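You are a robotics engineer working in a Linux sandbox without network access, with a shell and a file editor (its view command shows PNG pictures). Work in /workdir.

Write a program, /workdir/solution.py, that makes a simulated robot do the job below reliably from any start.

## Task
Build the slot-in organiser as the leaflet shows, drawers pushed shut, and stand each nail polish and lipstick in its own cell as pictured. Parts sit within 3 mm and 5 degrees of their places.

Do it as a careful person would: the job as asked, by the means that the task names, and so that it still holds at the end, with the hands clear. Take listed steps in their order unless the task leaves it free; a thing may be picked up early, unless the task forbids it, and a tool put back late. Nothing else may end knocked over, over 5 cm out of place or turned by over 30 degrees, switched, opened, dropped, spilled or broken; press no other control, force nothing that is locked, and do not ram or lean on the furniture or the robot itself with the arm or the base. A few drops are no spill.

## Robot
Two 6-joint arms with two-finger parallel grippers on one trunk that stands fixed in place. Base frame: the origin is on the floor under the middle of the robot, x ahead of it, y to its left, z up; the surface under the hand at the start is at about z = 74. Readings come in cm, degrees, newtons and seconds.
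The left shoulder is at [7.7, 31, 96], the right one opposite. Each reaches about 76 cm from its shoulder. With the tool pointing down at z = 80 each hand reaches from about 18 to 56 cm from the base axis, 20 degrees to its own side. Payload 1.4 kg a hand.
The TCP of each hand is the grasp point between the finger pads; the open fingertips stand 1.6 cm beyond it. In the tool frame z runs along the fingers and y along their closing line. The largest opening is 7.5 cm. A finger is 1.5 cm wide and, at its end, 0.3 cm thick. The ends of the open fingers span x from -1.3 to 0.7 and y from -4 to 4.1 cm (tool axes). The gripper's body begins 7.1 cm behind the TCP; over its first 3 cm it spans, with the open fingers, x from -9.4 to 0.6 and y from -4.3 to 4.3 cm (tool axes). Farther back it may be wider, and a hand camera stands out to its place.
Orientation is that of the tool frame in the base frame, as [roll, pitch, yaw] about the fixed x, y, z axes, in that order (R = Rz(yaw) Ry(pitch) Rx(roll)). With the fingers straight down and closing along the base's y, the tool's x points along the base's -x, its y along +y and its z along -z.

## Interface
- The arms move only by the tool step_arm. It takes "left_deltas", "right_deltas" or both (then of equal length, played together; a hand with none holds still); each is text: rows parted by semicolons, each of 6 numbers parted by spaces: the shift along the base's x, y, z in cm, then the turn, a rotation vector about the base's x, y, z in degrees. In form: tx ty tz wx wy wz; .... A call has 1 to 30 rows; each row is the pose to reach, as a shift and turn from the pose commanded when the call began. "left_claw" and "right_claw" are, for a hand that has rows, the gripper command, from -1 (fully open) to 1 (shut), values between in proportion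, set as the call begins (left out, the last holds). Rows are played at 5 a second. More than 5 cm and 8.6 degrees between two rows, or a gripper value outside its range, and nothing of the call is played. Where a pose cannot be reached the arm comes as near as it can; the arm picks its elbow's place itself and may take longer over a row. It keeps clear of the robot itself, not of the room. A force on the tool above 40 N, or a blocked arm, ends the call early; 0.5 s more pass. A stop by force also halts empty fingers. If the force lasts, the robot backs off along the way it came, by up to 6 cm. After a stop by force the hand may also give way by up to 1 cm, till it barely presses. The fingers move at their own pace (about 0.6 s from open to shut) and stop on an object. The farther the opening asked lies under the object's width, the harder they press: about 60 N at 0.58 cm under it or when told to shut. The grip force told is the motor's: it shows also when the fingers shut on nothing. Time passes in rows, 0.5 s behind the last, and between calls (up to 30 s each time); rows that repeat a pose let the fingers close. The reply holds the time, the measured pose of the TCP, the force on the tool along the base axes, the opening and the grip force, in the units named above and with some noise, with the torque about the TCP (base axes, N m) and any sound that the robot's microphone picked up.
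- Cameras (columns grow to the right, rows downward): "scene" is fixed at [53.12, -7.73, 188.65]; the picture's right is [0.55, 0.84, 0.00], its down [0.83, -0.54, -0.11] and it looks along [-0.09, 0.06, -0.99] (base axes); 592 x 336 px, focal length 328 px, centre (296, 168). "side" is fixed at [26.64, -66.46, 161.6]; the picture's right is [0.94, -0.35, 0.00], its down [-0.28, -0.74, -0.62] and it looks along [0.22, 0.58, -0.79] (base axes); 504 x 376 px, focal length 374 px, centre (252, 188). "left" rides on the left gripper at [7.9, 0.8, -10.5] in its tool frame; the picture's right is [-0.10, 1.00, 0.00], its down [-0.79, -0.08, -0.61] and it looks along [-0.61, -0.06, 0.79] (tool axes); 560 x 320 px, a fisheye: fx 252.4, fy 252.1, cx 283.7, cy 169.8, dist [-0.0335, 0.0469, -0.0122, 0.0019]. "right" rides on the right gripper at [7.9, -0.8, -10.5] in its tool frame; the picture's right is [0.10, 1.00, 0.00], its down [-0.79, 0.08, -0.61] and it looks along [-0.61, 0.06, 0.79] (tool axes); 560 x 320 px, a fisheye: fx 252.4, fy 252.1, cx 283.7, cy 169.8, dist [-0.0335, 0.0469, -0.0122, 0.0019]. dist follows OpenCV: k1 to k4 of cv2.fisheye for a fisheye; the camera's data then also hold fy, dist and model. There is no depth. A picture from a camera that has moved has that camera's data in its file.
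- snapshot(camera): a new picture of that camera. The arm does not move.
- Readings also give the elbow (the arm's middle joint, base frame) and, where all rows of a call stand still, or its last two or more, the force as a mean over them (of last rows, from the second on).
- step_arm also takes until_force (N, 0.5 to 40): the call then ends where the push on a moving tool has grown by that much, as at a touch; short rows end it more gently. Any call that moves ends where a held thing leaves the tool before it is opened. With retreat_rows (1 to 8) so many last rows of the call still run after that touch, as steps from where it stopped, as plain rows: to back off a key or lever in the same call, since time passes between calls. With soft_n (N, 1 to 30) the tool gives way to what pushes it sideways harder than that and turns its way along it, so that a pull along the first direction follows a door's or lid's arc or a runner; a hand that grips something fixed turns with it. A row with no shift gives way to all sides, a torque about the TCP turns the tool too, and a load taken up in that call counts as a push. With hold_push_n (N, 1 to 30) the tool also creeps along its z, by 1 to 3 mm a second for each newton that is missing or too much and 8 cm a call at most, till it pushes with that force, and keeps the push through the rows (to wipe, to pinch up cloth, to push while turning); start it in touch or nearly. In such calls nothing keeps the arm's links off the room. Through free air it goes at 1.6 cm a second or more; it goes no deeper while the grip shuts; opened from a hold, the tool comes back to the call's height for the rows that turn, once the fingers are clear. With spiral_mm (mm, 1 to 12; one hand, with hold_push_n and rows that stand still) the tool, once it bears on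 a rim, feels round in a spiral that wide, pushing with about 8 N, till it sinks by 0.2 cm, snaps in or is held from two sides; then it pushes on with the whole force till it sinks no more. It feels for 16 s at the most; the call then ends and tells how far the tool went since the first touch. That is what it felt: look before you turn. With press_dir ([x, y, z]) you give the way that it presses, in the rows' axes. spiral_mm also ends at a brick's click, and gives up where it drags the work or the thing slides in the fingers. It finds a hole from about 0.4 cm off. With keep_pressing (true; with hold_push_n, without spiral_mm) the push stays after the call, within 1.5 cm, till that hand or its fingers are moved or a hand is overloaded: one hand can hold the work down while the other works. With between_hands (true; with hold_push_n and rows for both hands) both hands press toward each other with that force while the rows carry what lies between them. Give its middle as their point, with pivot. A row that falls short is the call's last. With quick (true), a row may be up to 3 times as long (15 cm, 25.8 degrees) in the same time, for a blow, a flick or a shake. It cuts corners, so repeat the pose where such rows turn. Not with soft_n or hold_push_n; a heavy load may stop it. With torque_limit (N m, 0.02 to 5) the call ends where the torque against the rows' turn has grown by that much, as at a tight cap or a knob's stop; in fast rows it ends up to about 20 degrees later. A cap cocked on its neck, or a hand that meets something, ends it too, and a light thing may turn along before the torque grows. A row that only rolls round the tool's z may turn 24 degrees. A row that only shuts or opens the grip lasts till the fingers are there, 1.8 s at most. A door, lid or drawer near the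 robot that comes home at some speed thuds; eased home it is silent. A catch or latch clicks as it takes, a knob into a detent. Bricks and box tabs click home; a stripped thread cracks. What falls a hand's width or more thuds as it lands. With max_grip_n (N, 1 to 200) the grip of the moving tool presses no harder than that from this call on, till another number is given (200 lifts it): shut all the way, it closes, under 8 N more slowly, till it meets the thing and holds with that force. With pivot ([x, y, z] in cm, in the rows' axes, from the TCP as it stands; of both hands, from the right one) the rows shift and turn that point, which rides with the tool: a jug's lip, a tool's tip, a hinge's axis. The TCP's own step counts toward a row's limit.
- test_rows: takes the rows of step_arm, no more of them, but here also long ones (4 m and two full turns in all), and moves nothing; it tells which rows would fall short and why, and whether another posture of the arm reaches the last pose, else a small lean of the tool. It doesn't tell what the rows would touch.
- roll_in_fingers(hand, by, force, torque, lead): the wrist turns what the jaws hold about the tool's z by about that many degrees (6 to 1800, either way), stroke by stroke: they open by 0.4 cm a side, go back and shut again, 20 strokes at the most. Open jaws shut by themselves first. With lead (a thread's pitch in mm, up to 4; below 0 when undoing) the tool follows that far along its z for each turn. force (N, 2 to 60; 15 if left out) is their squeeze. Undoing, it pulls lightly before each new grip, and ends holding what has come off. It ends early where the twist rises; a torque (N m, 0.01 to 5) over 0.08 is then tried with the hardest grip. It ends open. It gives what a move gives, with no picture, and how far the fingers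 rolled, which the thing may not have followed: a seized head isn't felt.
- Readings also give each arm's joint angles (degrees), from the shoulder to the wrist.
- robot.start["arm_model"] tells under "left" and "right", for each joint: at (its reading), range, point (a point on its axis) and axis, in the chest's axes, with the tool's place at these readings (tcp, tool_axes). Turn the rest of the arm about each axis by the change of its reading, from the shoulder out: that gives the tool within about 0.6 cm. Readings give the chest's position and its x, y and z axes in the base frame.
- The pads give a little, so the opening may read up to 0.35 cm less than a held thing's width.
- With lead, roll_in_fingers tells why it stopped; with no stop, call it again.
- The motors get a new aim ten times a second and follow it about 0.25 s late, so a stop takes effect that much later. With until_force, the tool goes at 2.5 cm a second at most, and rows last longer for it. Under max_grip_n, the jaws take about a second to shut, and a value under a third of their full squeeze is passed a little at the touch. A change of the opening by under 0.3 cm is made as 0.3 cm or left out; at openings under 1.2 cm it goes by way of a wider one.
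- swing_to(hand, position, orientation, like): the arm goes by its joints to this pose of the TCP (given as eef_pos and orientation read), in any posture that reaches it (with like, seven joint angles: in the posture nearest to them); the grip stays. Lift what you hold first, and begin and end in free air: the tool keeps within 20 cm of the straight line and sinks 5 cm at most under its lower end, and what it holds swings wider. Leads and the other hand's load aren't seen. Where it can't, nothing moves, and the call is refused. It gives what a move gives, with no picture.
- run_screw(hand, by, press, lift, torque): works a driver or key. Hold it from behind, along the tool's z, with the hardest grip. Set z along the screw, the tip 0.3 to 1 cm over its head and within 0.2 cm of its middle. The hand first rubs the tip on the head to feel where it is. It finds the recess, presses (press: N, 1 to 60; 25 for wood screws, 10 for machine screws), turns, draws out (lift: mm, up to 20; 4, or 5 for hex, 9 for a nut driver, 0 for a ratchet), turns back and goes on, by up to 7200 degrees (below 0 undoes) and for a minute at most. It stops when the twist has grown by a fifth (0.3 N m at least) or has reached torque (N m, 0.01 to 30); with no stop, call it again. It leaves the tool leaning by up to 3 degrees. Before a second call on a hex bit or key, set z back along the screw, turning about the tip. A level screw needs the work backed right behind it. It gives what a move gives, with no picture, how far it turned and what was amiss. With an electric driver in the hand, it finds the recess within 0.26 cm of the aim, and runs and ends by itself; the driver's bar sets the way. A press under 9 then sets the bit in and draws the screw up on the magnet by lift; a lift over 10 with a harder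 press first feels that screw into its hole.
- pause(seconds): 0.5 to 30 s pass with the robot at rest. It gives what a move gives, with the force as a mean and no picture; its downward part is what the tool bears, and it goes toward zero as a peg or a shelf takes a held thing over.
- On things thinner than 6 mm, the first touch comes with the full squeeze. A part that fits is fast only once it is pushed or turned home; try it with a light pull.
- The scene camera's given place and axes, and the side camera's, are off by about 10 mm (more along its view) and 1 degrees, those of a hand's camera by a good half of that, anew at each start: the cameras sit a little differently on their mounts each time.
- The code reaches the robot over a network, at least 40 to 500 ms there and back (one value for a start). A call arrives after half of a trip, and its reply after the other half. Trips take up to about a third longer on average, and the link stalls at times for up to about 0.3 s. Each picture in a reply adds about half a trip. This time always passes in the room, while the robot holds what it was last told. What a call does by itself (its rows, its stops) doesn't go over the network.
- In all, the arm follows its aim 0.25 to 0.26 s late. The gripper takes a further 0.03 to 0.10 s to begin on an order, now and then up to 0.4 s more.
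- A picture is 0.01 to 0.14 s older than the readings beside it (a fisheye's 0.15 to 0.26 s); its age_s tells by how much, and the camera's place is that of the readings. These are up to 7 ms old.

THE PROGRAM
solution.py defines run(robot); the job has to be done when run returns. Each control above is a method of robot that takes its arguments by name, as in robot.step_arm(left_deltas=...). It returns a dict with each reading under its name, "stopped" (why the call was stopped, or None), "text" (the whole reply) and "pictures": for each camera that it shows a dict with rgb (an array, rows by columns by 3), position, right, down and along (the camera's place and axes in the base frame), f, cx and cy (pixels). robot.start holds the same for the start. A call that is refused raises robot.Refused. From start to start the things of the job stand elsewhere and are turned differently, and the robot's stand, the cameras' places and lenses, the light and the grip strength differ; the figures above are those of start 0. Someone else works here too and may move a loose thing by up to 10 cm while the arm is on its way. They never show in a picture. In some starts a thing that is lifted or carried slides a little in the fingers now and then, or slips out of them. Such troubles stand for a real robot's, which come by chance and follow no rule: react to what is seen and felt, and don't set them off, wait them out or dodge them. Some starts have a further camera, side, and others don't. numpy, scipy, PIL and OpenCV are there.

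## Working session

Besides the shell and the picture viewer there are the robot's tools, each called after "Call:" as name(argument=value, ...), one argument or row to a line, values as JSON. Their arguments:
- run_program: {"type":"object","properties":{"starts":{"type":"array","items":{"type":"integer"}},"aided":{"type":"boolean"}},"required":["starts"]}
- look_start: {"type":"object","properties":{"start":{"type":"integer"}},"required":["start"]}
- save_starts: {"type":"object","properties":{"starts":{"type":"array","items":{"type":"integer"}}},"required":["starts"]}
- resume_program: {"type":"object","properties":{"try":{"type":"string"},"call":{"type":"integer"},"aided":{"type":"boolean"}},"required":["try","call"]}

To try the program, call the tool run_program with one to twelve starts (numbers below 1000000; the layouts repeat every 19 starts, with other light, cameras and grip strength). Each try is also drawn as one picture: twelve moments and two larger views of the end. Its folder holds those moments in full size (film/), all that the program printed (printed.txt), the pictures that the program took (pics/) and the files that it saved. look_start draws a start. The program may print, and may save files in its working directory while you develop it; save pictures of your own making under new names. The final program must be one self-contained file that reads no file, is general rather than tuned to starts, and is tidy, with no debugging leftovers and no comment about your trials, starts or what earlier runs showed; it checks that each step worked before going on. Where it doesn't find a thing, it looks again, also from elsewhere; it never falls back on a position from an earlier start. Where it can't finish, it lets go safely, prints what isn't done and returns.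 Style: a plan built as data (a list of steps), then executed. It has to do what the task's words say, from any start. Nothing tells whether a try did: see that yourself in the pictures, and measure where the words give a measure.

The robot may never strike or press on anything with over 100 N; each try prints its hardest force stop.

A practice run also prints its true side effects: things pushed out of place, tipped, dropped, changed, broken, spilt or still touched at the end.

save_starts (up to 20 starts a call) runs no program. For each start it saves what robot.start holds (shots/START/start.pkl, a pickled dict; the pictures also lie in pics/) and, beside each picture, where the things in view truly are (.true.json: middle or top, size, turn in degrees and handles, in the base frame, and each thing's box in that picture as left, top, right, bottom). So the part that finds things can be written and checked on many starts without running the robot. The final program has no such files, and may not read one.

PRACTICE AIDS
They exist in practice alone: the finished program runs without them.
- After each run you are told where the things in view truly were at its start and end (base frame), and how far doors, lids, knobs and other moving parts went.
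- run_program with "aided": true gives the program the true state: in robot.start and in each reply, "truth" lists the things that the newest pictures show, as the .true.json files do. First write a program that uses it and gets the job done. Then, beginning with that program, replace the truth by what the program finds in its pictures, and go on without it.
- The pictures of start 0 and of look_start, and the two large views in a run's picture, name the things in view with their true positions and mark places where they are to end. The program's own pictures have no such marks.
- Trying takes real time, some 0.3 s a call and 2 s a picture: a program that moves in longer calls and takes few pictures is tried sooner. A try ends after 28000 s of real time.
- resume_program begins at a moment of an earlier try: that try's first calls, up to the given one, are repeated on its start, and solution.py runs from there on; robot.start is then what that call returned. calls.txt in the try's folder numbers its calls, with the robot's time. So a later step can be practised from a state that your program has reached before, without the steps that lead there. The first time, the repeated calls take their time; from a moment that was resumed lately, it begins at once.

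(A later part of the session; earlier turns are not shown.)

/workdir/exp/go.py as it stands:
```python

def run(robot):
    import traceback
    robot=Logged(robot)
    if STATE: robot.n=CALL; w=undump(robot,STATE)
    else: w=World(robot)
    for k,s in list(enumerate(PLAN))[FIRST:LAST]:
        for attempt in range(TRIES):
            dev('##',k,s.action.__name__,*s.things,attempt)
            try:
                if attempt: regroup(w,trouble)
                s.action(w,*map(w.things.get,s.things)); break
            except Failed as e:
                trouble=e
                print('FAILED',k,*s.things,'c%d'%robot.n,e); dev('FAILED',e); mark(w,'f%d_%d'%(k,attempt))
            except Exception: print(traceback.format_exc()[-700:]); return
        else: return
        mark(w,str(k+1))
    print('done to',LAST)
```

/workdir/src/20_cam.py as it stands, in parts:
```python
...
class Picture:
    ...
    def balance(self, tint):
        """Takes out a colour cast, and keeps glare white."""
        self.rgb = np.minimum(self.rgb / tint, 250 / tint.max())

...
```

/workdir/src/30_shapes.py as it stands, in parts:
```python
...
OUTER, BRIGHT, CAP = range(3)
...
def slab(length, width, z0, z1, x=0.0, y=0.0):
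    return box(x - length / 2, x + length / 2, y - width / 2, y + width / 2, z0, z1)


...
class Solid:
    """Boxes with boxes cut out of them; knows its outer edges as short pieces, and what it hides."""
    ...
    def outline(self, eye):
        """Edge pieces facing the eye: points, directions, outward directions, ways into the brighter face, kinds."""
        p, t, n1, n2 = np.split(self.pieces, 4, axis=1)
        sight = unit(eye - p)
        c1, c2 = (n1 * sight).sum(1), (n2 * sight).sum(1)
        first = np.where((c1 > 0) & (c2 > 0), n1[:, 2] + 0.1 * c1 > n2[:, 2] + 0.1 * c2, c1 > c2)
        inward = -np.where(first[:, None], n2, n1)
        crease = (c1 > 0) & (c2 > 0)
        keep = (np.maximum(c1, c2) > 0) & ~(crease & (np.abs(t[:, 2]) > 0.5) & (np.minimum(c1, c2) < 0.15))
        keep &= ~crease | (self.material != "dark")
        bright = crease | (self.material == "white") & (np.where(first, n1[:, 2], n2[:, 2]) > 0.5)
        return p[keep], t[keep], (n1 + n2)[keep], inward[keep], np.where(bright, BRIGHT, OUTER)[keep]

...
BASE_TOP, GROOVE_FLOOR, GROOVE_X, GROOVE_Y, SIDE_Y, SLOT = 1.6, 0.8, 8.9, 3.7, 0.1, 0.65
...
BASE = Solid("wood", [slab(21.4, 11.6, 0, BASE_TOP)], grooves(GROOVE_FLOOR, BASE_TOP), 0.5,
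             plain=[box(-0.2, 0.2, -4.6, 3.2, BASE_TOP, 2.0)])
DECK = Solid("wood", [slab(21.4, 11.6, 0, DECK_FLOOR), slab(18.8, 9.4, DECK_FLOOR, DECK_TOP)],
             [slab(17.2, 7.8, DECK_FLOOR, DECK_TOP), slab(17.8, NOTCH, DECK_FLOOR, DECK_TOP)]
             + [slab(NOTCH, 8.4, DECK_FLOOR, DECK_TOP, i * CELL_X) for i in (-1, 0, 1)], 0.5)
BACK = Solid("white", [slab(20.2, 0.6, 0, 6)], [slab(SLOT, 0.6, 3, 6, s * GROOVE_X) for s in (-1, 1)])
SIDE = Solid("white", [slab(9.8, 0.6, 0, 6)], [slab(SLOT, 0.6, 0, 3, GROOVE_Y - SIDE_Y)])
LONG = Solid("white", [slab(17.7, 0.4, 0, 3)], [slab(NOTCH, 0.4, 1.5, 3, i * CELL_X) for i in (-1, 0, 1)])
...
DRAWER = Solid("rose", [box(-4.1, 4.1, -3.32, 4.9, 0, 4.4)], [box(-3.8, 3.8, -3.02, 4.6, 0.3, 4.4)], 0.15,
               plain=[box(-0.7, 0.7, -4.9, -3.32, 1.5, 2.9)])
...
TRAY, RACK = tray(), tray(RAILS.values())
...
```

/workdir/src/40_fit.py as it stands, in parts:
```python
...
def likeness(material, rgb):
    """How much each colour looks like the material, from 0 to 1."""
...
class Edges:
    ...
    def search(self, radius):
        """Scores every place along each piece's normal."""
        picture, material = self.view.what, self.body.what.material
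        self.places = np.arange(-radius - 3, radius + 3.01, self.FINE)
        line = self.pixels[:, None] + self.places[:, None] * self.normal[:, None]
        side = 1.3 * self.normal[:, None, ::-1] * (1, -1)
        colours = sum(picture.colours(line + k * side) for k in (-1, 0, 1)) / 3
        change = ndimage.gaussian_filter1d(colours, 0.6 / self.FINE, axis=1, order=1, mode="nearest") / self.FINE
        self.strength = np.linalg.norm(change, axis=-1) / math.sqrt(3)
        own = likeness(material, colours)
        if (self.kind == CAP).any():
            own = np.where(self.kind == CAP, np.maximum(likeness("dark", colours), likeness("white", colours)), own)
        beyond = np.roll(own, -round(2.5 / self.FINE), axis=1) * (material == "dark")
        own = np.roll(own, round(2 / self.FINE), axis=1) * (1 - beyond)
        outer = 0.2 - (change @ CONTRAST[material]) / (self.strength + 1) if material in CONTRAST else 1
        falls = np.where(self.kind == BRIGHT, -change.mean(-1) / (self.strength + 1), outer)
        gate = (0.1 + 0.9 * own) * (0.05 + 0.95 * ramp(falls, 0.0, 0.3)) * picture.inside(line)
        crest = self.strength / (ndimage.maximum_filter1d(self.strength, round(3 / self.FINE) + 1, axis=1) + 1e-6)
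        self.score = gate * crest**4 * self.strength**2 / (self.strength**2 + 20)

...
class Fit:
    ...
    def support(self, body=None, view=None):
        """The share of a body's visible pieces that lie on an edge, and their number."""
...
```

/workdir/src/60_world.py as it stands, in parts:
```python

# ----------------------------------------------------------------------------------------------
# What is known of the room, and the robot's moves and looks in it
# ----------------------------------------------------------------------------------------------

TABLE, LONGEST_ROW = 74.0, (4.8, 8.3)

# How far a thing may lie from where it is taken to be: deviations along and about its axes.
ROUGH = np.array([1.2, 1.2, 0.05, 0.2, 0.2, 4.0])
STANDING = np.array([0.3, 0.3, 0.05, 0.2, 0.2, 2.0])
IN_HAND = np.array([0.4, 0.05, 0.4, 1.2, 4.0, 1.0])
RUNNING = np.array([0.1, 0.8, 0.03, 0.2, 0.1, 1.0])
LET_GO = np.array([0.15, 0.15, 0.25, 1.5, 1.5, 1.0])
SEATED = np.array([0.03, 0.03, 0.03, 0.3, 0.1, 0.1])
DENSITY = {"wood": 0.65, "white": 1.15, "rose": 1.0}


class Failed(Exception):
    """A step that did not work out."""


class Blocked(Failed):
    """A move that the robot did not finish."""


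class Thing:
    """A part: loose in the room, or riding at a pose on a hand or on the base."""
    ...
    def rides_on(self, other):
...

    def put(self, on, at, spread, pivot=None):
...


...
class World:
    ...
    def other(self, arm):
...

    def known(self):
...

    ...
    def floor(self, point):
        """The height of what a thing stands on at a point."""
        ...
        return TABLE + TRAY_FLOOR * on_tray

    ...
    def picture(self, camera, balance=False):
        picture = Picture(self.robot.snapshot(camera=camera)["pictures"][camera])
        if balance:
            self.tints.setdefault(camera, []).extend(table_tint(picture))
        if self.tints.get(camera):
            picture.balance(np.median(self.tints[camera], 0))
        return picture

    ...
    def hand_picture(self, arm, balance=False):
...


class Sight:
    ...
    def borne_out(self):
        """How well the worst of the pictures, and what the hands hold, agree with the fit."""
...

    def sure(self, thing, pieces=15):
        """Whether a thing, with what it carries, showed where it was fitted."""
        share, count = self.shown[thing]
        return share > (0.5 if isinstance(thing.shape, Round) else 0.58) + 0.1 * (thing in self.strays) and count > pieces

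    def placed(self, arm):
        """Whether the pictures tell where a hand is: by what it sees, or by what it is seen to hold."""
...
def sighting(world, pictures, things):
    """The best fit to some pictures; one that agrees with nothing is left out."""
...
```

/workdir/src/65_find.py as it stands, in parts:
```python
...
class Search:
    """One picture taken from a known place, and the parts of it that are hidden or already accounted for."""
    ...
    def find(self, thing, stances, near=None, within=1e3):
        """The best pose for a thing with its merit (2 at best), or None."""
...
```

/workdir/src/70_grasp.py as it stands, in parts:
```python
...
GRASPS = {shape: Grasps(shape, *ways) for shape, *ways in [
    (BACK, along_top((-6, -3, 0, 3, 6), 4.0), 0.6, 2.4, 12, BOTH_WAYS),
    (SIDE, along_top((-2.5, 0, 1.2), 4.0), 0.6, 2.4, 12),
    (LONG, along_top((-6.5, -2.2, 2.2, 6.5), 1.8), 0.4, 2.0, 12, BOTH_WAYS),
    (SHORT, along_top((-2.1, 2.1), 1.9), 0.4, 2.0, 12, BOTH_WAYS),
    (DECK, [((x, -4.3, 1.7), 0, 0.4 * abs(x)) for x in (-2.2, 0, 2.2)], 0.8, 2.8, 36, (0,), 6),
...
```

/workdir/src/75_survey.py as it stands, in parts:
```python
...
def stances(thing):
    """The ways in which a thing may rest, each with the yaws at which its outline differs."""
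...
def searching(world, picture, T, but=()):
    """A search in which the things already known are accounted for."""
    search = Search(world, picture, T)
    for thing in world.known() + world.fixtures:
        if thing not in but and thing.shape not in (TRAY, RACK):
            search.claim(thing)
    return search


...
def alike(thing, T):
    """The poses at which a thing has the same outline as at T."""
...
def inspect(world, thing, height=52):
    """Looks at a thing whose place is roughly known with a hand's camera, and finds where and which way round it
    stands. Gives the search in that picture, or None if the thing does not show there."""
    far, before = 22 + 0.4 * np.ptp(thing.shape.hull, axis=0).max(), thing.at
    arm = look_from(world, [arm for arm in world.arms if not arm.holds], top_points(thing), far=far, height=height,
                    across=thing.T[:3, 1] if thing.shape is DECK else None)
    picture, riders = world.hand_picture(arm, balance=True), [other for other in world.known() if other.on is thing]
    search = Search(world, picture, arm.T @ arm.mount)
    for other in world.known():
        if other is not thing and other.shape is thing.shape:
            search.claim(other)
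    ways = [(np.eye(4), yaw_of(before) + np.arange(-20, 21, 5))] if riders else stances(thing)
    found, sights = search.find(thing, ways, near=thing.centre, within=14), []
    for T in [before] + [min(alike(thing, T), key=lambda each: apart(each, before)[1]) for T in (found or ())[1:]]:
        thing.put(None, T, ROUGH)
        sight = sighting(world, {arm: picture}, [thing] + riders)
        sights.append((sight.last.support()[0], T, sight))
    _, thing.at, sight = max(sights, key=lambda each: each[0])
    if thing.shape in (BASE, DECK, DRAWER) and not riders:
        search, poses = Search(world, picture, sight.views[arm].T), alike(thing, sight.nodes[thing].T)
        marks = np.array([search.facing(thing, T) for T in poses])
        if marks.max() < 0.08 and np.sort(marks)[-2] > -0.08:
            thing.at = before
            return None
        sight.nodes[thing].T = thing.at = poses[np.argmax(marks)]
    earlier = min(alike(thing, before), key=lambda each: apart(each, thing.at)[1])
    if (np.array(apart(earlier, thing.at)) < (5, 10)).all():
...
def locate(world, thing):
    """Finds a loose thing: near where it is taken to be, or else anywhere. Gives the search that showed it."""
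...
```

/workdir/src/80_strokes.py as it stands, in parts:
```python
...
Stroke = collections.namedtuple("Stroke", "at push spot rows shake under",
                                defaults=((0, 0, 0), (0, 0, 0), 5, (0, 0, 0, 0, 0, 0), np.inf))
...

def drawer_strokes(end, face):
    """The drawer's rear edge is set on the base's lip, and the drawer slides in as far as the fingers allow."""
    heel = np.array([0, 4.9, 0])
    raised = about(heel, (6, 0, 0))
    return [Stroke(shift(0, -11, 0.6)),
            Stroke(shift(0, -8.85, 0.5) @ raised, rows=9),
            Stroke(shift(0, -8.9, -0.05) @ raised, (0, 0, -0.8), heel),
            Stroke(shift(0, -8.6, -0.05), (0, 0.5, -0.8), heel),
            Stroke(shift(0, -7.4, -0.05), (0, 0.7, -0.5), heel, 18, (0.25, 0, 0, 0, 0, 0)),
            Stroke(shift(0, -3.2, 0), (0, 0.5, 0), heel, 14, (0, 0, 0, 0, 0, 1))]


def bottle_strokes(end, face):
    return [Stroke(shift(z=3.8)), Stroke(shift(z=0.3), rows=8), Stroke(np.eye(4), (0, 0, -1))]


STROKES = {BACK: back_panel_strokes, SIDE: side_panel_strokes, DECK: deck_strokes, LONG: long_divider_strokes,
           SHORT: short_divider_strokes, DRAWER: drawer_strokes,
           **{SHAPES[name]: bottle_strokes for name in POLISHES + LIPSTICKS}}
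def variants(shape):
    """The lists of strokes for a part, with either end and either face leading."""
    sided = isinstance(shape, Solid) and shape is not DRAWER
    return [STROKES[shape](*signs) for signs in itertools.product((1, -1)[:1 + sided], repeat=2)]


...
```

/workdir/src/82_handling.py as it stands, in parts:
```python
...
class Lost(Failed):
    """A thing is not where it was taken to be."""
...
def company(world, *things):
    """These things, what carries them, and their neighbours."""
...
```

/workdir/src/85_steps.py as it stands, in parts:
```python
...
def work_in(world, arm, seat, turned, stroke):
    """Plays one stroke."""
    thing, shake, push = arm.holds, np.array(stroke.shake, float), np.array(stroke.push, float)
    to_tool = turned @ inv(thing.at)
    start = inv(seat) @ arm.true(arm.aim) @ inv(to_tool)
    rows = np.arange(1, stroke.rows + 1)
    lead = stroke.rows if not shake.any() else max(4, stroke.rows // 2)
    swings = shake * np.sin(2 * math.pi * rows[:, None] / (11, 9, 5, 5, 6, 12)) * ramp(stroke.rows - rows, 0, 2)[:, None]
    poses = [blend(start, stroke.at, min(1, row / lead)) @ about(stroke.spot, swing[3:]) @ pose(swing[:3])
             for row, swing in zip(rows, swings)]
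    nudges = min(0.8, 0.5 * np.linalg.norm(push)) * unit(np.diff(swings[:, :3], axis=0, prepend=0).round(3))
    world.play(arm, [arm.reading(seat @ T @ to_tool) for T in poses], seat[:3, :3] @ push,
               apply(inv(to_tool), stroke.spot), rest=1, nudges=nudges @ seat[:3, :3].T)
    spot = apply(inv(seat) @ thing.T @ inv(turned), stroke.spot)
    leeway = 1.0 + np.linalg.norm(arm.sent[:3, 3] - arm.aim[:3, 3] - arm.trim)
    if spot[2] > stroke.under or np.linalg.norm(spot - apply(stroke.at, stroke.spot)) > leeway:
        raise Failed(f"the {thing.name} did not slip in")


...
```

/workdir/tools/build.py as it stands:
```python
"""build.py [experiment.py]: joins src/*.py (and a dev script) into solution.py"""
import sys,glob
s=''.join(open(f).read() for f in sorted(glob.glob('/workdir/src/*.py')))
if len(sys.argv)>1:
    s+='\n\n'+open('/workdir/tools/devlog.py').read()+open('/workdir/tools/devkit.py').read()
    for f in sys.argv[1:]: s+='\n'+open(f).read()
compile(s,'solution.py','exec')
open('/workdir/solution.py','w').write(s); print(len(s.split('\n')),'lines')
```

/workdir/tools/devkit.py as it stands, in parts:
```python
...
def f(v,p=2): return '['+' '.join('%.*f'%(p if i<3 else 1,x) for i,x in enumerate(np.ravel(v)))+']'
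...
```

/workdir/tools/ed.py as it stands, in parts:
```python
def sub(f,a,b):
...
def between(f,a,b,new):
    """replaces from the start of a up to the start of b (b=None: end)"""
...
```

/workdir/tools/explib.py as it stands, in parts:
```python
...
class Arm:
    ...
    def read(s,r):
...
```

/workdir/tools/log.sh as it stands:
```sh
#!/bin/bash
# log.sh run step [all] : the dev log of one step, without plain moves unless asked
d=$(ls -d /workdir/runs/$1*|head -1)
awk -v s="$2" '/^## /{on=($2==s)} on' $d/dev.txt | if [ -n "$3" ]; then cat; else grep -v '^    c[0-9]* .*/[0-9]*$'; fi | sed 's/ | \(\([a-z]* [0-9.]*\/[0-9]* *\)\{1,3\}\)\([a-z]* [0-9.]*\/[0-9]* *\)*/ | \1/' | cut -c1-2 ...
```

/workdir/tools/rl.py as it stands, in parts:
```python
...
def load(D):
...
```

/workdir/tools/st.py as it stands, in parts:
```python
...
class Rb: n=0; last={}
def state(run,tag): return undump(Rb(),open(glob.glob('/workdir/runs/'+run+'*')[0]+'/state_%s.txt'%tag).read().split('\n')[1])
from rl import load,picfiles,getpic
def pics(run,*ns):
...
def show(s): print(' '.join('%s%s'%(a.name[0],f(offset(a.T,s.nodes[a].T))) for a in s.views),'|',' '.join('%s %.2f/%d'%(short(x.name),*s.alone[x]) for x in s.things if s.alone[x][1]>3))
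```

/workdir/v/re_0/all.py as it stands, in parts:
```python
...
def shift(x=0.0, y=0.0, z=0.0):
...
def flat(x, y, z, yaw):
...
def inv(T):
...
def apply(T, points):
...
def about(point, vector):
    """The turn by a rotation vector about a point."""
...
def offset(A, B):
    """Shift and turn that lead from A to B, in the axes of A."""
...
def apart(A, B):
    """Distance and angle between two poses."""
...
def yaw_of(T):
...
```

View /workdir/runs/023_start11/film.png

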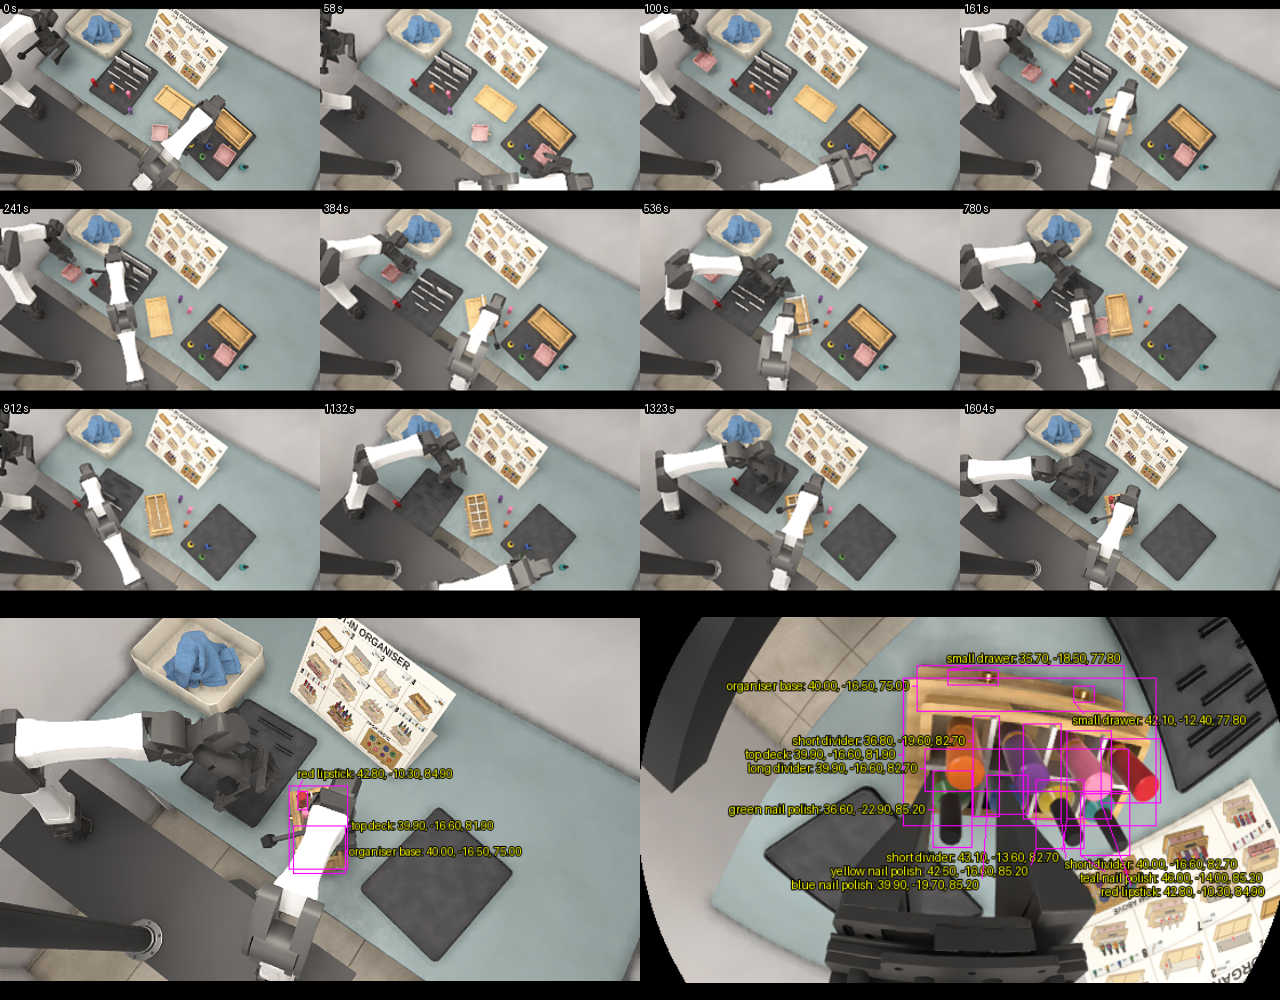

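```bash
cd /workdir && sed -i 's|d=$(ls -d /workdir/runs/$1\*\|head -1)|d=/workdir/runs/$1|' tools/log.sh && sed -i "s|glob.glob('/workdir/runs/'+run+'\*')\[0\]|'/workdir/runs/'+run|g" tools/st.py && tools/log.sh 023_start1 8 | grep -v facing | head -42 | cut -c1-170; tools/log.sh 023_start11 2 | head -5;  tools/log.sh 023_start11 8 | head -5
```

```text
## 8 fit_in first drawer 0
  L172 0.3s r[0.97 1.22 -0.07 -0.5 1.7 -1.0] | firdra 0.54/131 tra 0.98/82 grepol 0.79/54 
     truth firdra err[-0.39 -1.10 0.02] yaw 90.4/90 tilt 0.0/0
FAILED the first drawer is not where it was
== f8_0 call 172 cpu 37
## 8 fit_in first drawer 1
  find first drawer 1.59 [40.2 -40.0 74.5] yaw 1 tilt 0
  L175 0.1s r[0.03 -0.03 0.19 -0.0 -0.0 0.0] | firdra 1.00/91
     truth firdra err[-0.18 -0.83 0.02] yaw 90.6/90 tilt 0.0/0
  L175 0.1s r[0.03 -0.02 0.19 -0.0 -0.0 -0.0] | firdra 1.00/91
     truth firdra err[-0.17 -0.83 0.01] yaw 90.7/90 tilt 0.0/0
  L177 0.3s r[0.02 0.05 -0.20 -0.1 -0.1 -0.2] | firdra 0.74/154 tra 0.99/67 secdra 0.73/34 
     truth firdra err[-0.40 -1.10 0.01] yaw 90.3/90 tilt 0.0/0
  L180 0.3s r[0.06 -0.11 -0.02 -0.0 -0.0 -0.1] | firdra 0.67/181 tra 0.98/68 secdra 0.73/29 
     truth firdra err[-0.42 -1.13 0.01] yaw 90.3/90 tilt 0.0/0
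  L189 0.4s r[1.08 -1.47 0.21 1.2 0.5 1.4] l[-0.22 -0.27 -0.16 0.4 1.2 0.4] | firdra 0.93/219 bas 0.62/73 bacpan 0.00/3 grip[-0.38 -0.02 -0.34 -0.2 1.6 0.2]
     truth firdra err[-0.51 -0.39 -0.05] yaw -118.3/-117 tilt 1.5/1 bas err[-0.73 -0.64 0.03] yaw -118.3/-117 tilt 0.0/0
  L189w 0.8s r[1.37 -1.75 0.21 1.2 0.4 0.5] l[-0.66 -0.19 -0.42 0.7 2.0 -0.0] | firdra 0.94/217 bas 0.61/76 bacpan 0.09/4 grip[-0.38 -0.02 -0.34 -0.2 1.6 0.2]
     truth firdra err[-0.37 -0.73 -0.05] yaw -117.5/-117 tilt 1.6/1 bas err[-0.47 -0.86 0.03] yaw -117.5/-117 tilt 0.0/0
  L192 0.4s r[0.05 -0.19 0.04 0.0 -0.1 -0.0] l[-0.10 -0.07 -0.09 0.1 0.3 -0.1] | firdra 0.78/219 bas 0.61/87 bacpan 0.00/4 grip[-0.00 0.01 0.00 0.0 0.0 0.0]
     truth firdra err[-0.52 -0.38 0.04] yaw -118.3/-117 tilt 0.4/0 bas err[-0.73 -0.66 0.04] yaw -118.2/-117 tilt 0.1/0
  L192w 0.6s r[0.11 -0.27 0.04 -0.0 -0.2 -0.2] l[-0.22 0.01 -0.33 0.3 0.7 -0.2] | firdra 0.78/218 bas 0.61/86 bacpan 0.03/4 grip[-0.00 0.02 -0.01 0.2 0.0 -0.0]
     truth firdra err[-0.47 -0.46 0.04] yaw -118.2/-117 tilt 0.4/0 bas err[-0.67 -0.72 0.04] yaw -118.1/-117 tilt 0.0/0
  L195 0.3s r[0.01 -0.03 0.00 0.0 -0.1 -0.1] l[-0.02 -0.01 -0.07 0.1 0.1 -0.0] | firdra 0.76/218 bas 0.64/88 bacpan 0.00/4 grip[-0.00 0.00 0.00 0.0 0.0 -0.0]
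     truth firdra err[-0.46 -0.43 0.02] yaw -118.1/-117 tilt 0.1/0 bas err[-0.72 -0.68 0.05] yaw -118.2/-117 tilt 0.1/0
  L195w 0.5s r[0.06 -0.04 -0.02 -0.1 -0.1 -0.2] l[-0.09 0.03 -0.25 0.3 0.4 -0.1] | firdra 0.76/218 bas 0.65/87 bacpan 0.00/4 grip[-0.00 0.01 -0.01 0.1 0.0 -0.0]
     truth firdra err[-0.47 -0.47 0.03] yaw -118.1/-117 tilt 0.1/0 bas err[-0.71 -0.70 0.05] yaw -118.1/-117 tilt 0.1/0
   stroke spot [0.12 -8.98 -0.04] want [0.00 -8.82 -0.01] rot [5.9 -0.1 0.1] want [6.0 0.0 0.0]
   stroke spot [0.01 -9.07 -0.14] want [0.00 -8.90 -0.05] rot [5.9 0.0 0.1] want [6.0 0.0 0.0]
   stroke spot [0.19 -8.80 -0.23] want [0.00 -8.60 -0.05] rot [-0.5 -0.3 -0.1] want [0.0 0.0 0.0]
   stroke spot [0.36 -8.65 -0.40] want [0.00 -7.40 -0.05] rot [-2.3 -0.7 -0.3] want [0.0 0.0 0.0]
   stroke spot [-0.35 -4.06 -0.21] want [0.00 -3.20 0.00] rot [-1.6 0.7 -0.1] want [0.0 0.0 0.0]
  L202 0.6s r[-0.00 0.19 -0.03 0.1 0.0 -0.3] l[-0.03 0.04 0.00 0.1 -0.0 0.0] | firdra 0.90/105 bas 0.05/66 bacpan 0.28/4 grip[-0.01 -0.01 -0.06 -0.0 -0.0 -0.1]
     truth firdra err[-0.44 -0.85 -0.05] yaw -118.1/-117 tilt 1.7/2 bas err[-2.83 1.15 0.04] yaw -116.8/-136 tilt 0.1/0
  L202w 0.8s r[-0.21 0.37 -0.16 -0.3 -0.1 -0.2] l[-0.10 0.01 0.08 0.0 0.3 0.1] | firdra 0.89/160 bas 0.12/63 dec 0.14/328 grip[-0.01 -0.01 -0.06 -0.1 -0.0 -0.2]
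     truth firdra err[-0.51 -0.57 0.05] yaw -118.3/-117 tilt 2.2/2 bas err[-1.02 0.35 0.05] yaw -125.7/-136 tilt 0.1/0
  L202 0.2s r[0.05 0.15 0.04 -0.0 -0.2 -0.3] | firdra 0.89/66 bas 0.00/21 dec 0.06/337 grip[0.00 -0.00 -0.02 0.0 -0.0 -0.1]
     truth firdra err[-0.43 -0.92 -0.09] yaw -118.1/-117 tilt 1.8/2 bas err[-3.97 2.10 0.05] yaw -118.8/-136 tilt 0.1/0
  L202w 0.3s r[-0.70 0.74 0.38 1.1 -0.0 -0.1] | firdra 0.90/77 bas 0.00/54 dec 0.08/339 grip[-0.00 -0.01 -0.05 -0.1 -0.0 -0.2]
     truth firdra err[-0.56 -0.01 -0.39] yaw -118.5/-117 tilt 0.9/2 bas err[-3.89 2.08 0.04] yaw -118.6/-136 tilt 0.1/0
FAILED the base is not where it was
== f8_1 call 204 cpu 46
## 2 set_base base 0
  L16 0.6s l[-0.50 0.82 1.24 -0.5 -1.1 0.6] | firdra 0.47/199 tra 0.98/26 bas 0.77/99 
     truth firdra err[-0.33 0.03 0.02] yaw 30.7/30 tilt 0.0/0
  L16w 0.8s l[-0.59 0.84 1.24 -0.5 -1.1 0.6] | firdra 0.47/199 tra 0.96/26 bas 0.77/99 
     truth firdra err[-0.28 0.10 0.01] yaw 30.7/30 tilt 0.0/0
## 8 fit_in first drawer 0
  L256 0.1s l[-0.66 0.20 -0.50 0.3 2.7 0.5] | firdra 0.69/196
     truth firdra err[-0.78 0.40 -0.01] yaw 89.1/88 tilt 0.1/0
  L259 0.1s l[-0.06 0.06 -0.05 0.2 0.3 -0.0] | firdra 0.61/218
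     truth firdra err[-0.75 0.37 -0.01] yaw 89.0/88 tilt 0.1/0
```

```bash
cd /workdir && ls runs/023_start12/film | tail -4; python3 - <<'E'
import cv2,numpy as np
a=cv2.imread('/workdir/runs/023_start12/film.png'); cv2.imwrite('/workdir/v/a.jpg',a[600:])
E
```

```text
08_48s.png
09_48s.png
10_57s.png
11_57s.png
```

View /workdir/v/a.jpg

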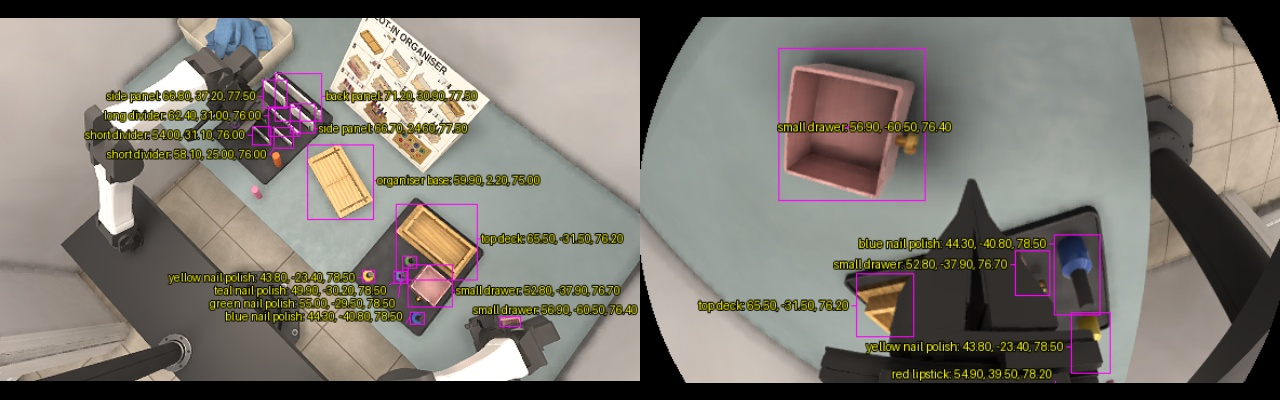

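```bash
cd /workdir && python3 - <<'E'
import cv2,numpy as np
a=cv2.imread('runs/023_start11/L0016.jpg'); b=cv2.imread('runs/023_start1/L0172.jpg'); d=cv2.imread('runs/023_start1/L0195.jpg')
cv2.imwrite('v/a.jpg',np.vstack([np.hstack([a[200:640,250:850],b[200:640,250:850]]),np.hstack([d[200:640,260:860],d[740:1180,260:860]])]))
E
```

```text
(no output)
```

View /workdir/v/a.jpg

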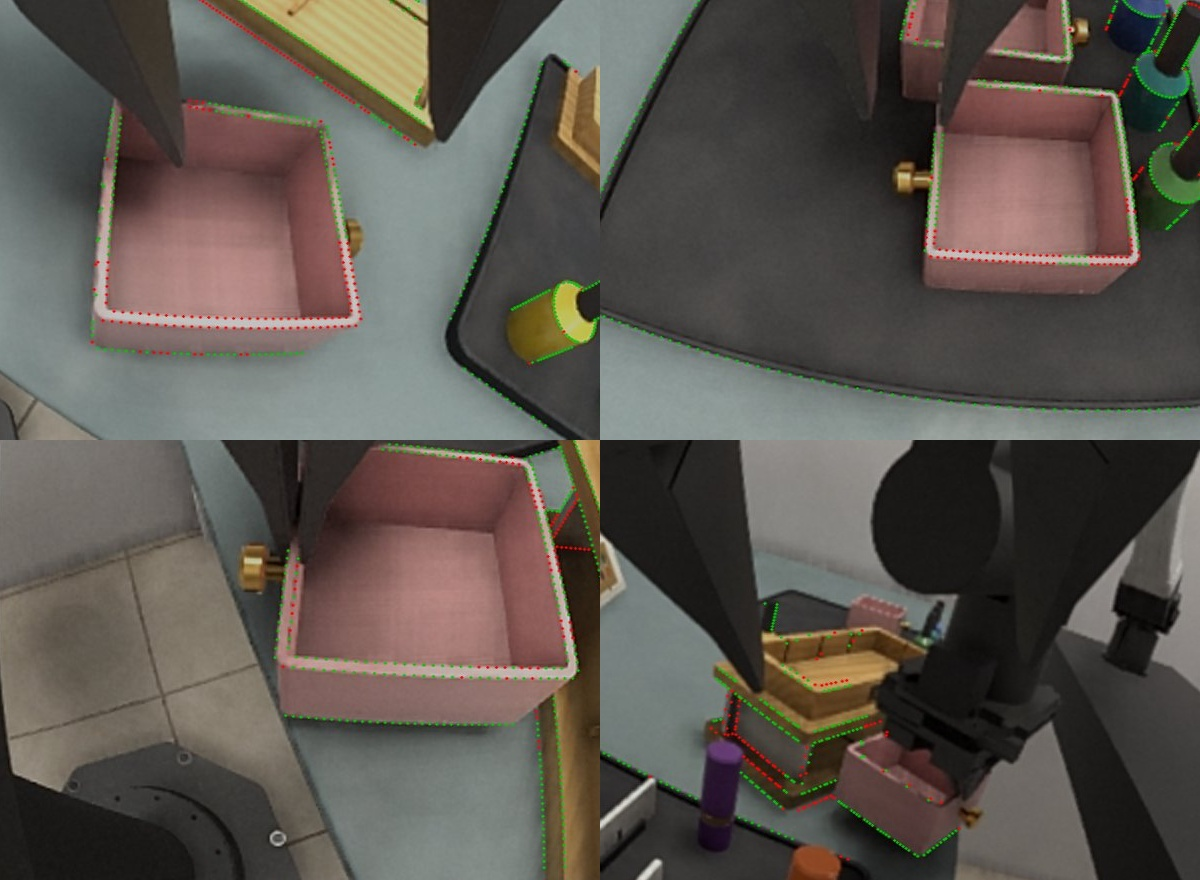

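```bash
cd /workdir && cat > /tmp/e.py <<'E'
exec(open('/workdir/tools/ed.py').read())
sub('src/30_shapes.py','''bright = crease | (self.material == "white") & (''','''bright = crease | (self.material in ("white", "rose")) & (''')
sub('src/40_fit.py','''        if (self.kind == CAP).any():
            own = np.where(self.kind == CAP, np.maximum(likeness("dark", colours), likeness("white", colours)), own)
''','''        if (self.kind == CAP).any():
            own = np.where(self.kind == CAP, likeness("dark", colours), own)
        glossy = (self.kind == CAP) | (self.kind == BRIGHT) & (material == "rose")
        if glossy.any():
            own = np.maximum(own, glossy * likeness("white", colours))
''')
sub('src/60_world.py','''        share, count = self.shown[thing]
        return share > (0.5 if isinstance(thing.shape, Round) else 0.58) + 0.1 * (thing in self.strays) and count > pieces''',
'''        least = (0.5 if isinstance(thing.shape, Round) else 0.58) + 0.1 * (thing in self.strays)
        return (np.array([self.shown[thing], self.alone[thing]]) > [(least, pieces), (0.7, 40)]).all(1).any()''')
sub('src/60_world.py','''    def sure(self, thing, pieces=15):''','''    def merit(self):
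        """By how many pieces the fit is borne out rather than not."""
        share, pieces = self.last.support()
        return (share - 0.45) * pieces

    def sure(self, thing, pieces=15):''')
sub('src/30_shapes.py','''BACK = Solid(''','''BUILT = Solid("wood", [slab(21.4, 11.6, 0, BASE_TOP), slab(21.4, 11.6, 6.2, 7.2), slab(18.8, 9.4, 7.2, 9.6)],
              [slab(17.2, 7.8, 7.2, 9.6)], 0.5)
BACK = Solid(''')
between('src/75_survey.py','''    ways = [(np.eye(4), yaw_of(before)''','''    if thing.shape in (BASE, DECK, DRAWER) and not riders:''','''    figure = Thing(thing.name, BUILT) if world["deck"].on is thing else thing
    found, sights = search.find(figure, stances(thing), near=thing.centre, within=14), []
    for T in [before] + [min(alike(thing, T), key=lambda each: apart(each, before)[1]) for T in (found or ())[1:]]:
        thing.put(None, T, ROUGH)
        sight = sighting(world, {arm: picture}, [thing] + riders)
        sights.append((sight.merit(), T, sight))
    _, thing.at, sight = max(sights, key=lambda each: each[0])
''')
sub('src/75_survey.py','''    picture, riders = world.hand_picture(arm, balance=True), [other for other in world.known() if other.on is thing]''',
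'''    picture = world.hand_picture(arm, balance=True)
    riders = [other for other in world.known() if other.rides_on(thing)]''')
sub('src/75_survey.py','''        if thing not in but and thing.shape not in (TRAY, RACK):''','''        if thing.shape not in (TRAY, RACK) and not any(thing is other or thing.rides_on(other) for other in but):''')
between('src/80_strokes.py','def drawer_strokes(','def bottle_strokes(','''def drawer_strokes(end, face):
    """The drawer's rear edge is set on the base's lip under the deck; one corner leads into the bay and finds its
    side; then the drawer slides in as far as the fingers allow."""
    heel, corner = np.array([0, 4.9, 0]), np.array([4.1 * end, 4.9, 0])
    raised, askew = about(heel, (9, 0, 0)), about(corner, (0, 0, 5 * end))
    return [Stroke(shift(0, -11, 0.6)),
            Stroke(shift(-0.35 * end, -8.55, 0.6) @ raised, (0, 0.2, 0), heel, 10),
            Stroke(shift(-0.35 * end, -8.5, 0.05) @ raised, (0, 0.3, -0.6), heel),
            Stroke(shift(-0.35 * end, -8.3, -0.05) @ askew, (0, 0.2, -0.6), heel, 6),
            Stroke(shift(-0.35 * end, -7.65, -0.05) @ askew, (0, 0.3, -0.5), heel),
            Stroke(shift(0.15 * end, -7.65, -0.05) @ askew, (0.8 * end, 0.2, -0.5), corner, 6),
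            Stroke(shift(0.1 * end, -7.3, -0.05), (0.6 * end, 0.5, -0.5), heel, 14, (0.2, 0, 0, 0, 0, 0)),
            Stroke(shift(0, -6.0, 0), (0, 0.5, -0.3), heel, 10, (0.15, 0, 0, 0, 0, 1)),
            Stroke(shift(0, -3.2, 0), (0, 0.5, 0), heel, 12, (0, 0, 0, 0, 0, 1))]


''')
sub('src/80_strokes.py','''    sided = isinstance(shape, Solid) and shape is not DRAWER
    return [STROKES[shape](*signs) for signs in itertools.product((1, -1)[:1 + sided], repeat=2)]''',
'''    ends = (1, -1) if isinstance(shape, Solid) else (1,)
    faces = (1,) if shape in (DECK, LONG, DRAWER) else ends
    return [STROKES[shape](end, face) for end in ends for face in faces]''')
sub('src/85_steps.py','''    leeway = 1.0 + np.linalg.norm(arm.sent[:3, 3] - arm.aim[:3, 3] - arm.trim)
    if spot[2] > stroke.under or np.linalg.norm(spot - apply(stroke.at, stroke.spot)) > leeway:''',
'''    lag, leeway = apply(stroke.at, stroke.spot) - spot, 1.0 + np.linalg.norm(arm.sent[:3, 3] - arm.aim[:3, 3] - arm.trim)
    if spot[2] > stroke.under or np.linalg.norm(lag) > leeway or (lag * np.sign(push)).max() > 0.9:''')
open('/workdir/src/88_recover.py','w').write('''

# ----------------------------------------------------------------------------------------------
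# Getting over troubles
# ----------------------------------------------------------------------------------------------


def regroup(world, trouble):
    """Brings what is known of the room up to date after a step has failed."""
    for arm in world.arms:
        if arm.holds and arm.opening < GRASPS[arm.holds.shape].width / 2:
            thing, arm.holds = arm.holds, None
            thing.put(None, flat(*thing.T[:2, 3], world.floor(thing.centre), yaw_of(thing.T)), ROUGH)
            trouble = Lost(thing)
    if isinstance(trouble, Lost):
        thing = trouble.thing
        while isinstance(thing.on, Thing):
            thing = thing.on
        if thing.on is None:
            locate(world, thing)
        else:
            thing.spread = 1.5 * IN_HAND
''')
E
python3 /tmp/e.py && cat > /tmp/t.py <<'E'
exec(open('/workdir/tools/st.py').read())
def test(run,tag,ns,*names):
    w=state(run,tag); P=pics(run,*ns); d={}
    for cam,p in P.items():
        a=getattr(w,cam); p.balance(np.median(w.tints[cam],0)); a.read=p.T@inv(a.given_mount); d[a]=p
    x=w[names[0]]; x.spread=np.maximum(x.spread,STANDING*(x.on is None))
    s=sighting(w,d,company(w,*[w[n] for n in names])); show(s); print('   ',s.wider,[s.placed(a) for a in s.views],[s.sure(w[n]) for n in names], '%.2f'%s.borne_out(),[(t.name,f(offset(t.T,s.nodes[t].T))) for t in s.strays])
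test('023_start11','f2_0',[16],'first drawer')
test('023_start1','f8_0',[172],'first drawer')
test('023_start10','f7_0',[164,165],'deck','base')
w=state('023_start1','f8_1'); L=load('/workdir/runs/023_start1')
for n in range(205,220):
    if L[n][0]=='snapshot':
        for cam,p in pics('023_start1',n).items():
            if cam=='scene': continue
            a=getattr(w,cam); p.balance(np.median(w.tints[cam],0)); a.read=p.T@inv(a.given_mount)
            r=Search(w,p,a.T@a.mount).find(Thing('base',BUILT),stances(w['base']),near=w['base'].centre,within=14); print(n,r and (r[0],r[1][:3,3],yaw_of(r[1])))
E
python3 /tmp/t.py
```

```text
l[-0.02 -0.00 0.02 0.0 -0.0 0.0] | firdra 0.90/199 tra 0.98/26 bas 0.77/99 yelpol 0.83/61 purlip 0.68/59 rac 0.39/8 grepol 0.90/51
    1.0 [True] [np.True_] 0.83 []
r[0.00 -0.04 0.01 -0.1 -0.1 -0.0] | firdra 1.00/131 tra 0.98/81 grepol 0.79/54 secdra 0.89/37 teapol 0.77/50 blupol 0.86/46
    1.0 [True] [np.True_] 0.91 []
r[-0.01 0.00 0.00 -0.0 0.0 -0.0] l[0.00 0.01 0.01 0.0 -0.0 0.0] | dec 0.89/385 bas 0.83/71 bacpan 0.32/23 lefsid 0.15/43 rac 0.94/39 rigdiv 0.92/41 pinlip 0.97/41
    1.0 [True, True] [np.True_, np.True_] 0.78 []
207 (np.float64(1.3479701670502329), array([ 41.04, -11.13,  74.  ]), 44.54334101868604)
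209 (np.float64(1.3312961467137616), array([ 41.05, -11.13,  74.  ]), 44.55643579122451)
211 (np.float64(1.3507815392478573), array([ 41.05, -11.12,  74.  ]), 44.55727502573366)
215 (np.float64(1.447130532811994), array([ 40.88, -10.82,  74.01]), 45.09058065839636)
217 (np.float64(1.3847828497793568), array([ 40.95, -10.89,  74.01]), 45.365679582316574)
219 (np.float64(1.3551406964116204), array([ 41.24, -10.77,  74.  ]), 45.211981108748155)
```

```bash
cd /workdir && cp -r src /tmp/src_024 && python3 tools/go.py 99 4 && timeout 500 python3 tools/mock.py st/0/s.txt st/5/s.txt st/7/s.txt
```

```text
2602 lines
call 0
0 calls 297 pics 199 t 970 cpu 32 1:site(39,-2|-105) pull 6.0 | 3:l:redlip l:rac <HAND -0.5@drag> <HAND -0.1@drag>
5 calls 315 pics 206 t 1035 cpu 38 1:site(39,-2|-90) pull 6.0 | 2:r:bas r:bas | 3:l:purlip l:rac <HAND -0.4@drag> | 8:r:firdra r:firdra
7 calls 302 pics 199 t 997 cpu 31 1:site(46,-12|-120) pull 15.0 | 3:r:oralip l:rac <HAND -0.3@drag> <HAND 0.0@drag>
```

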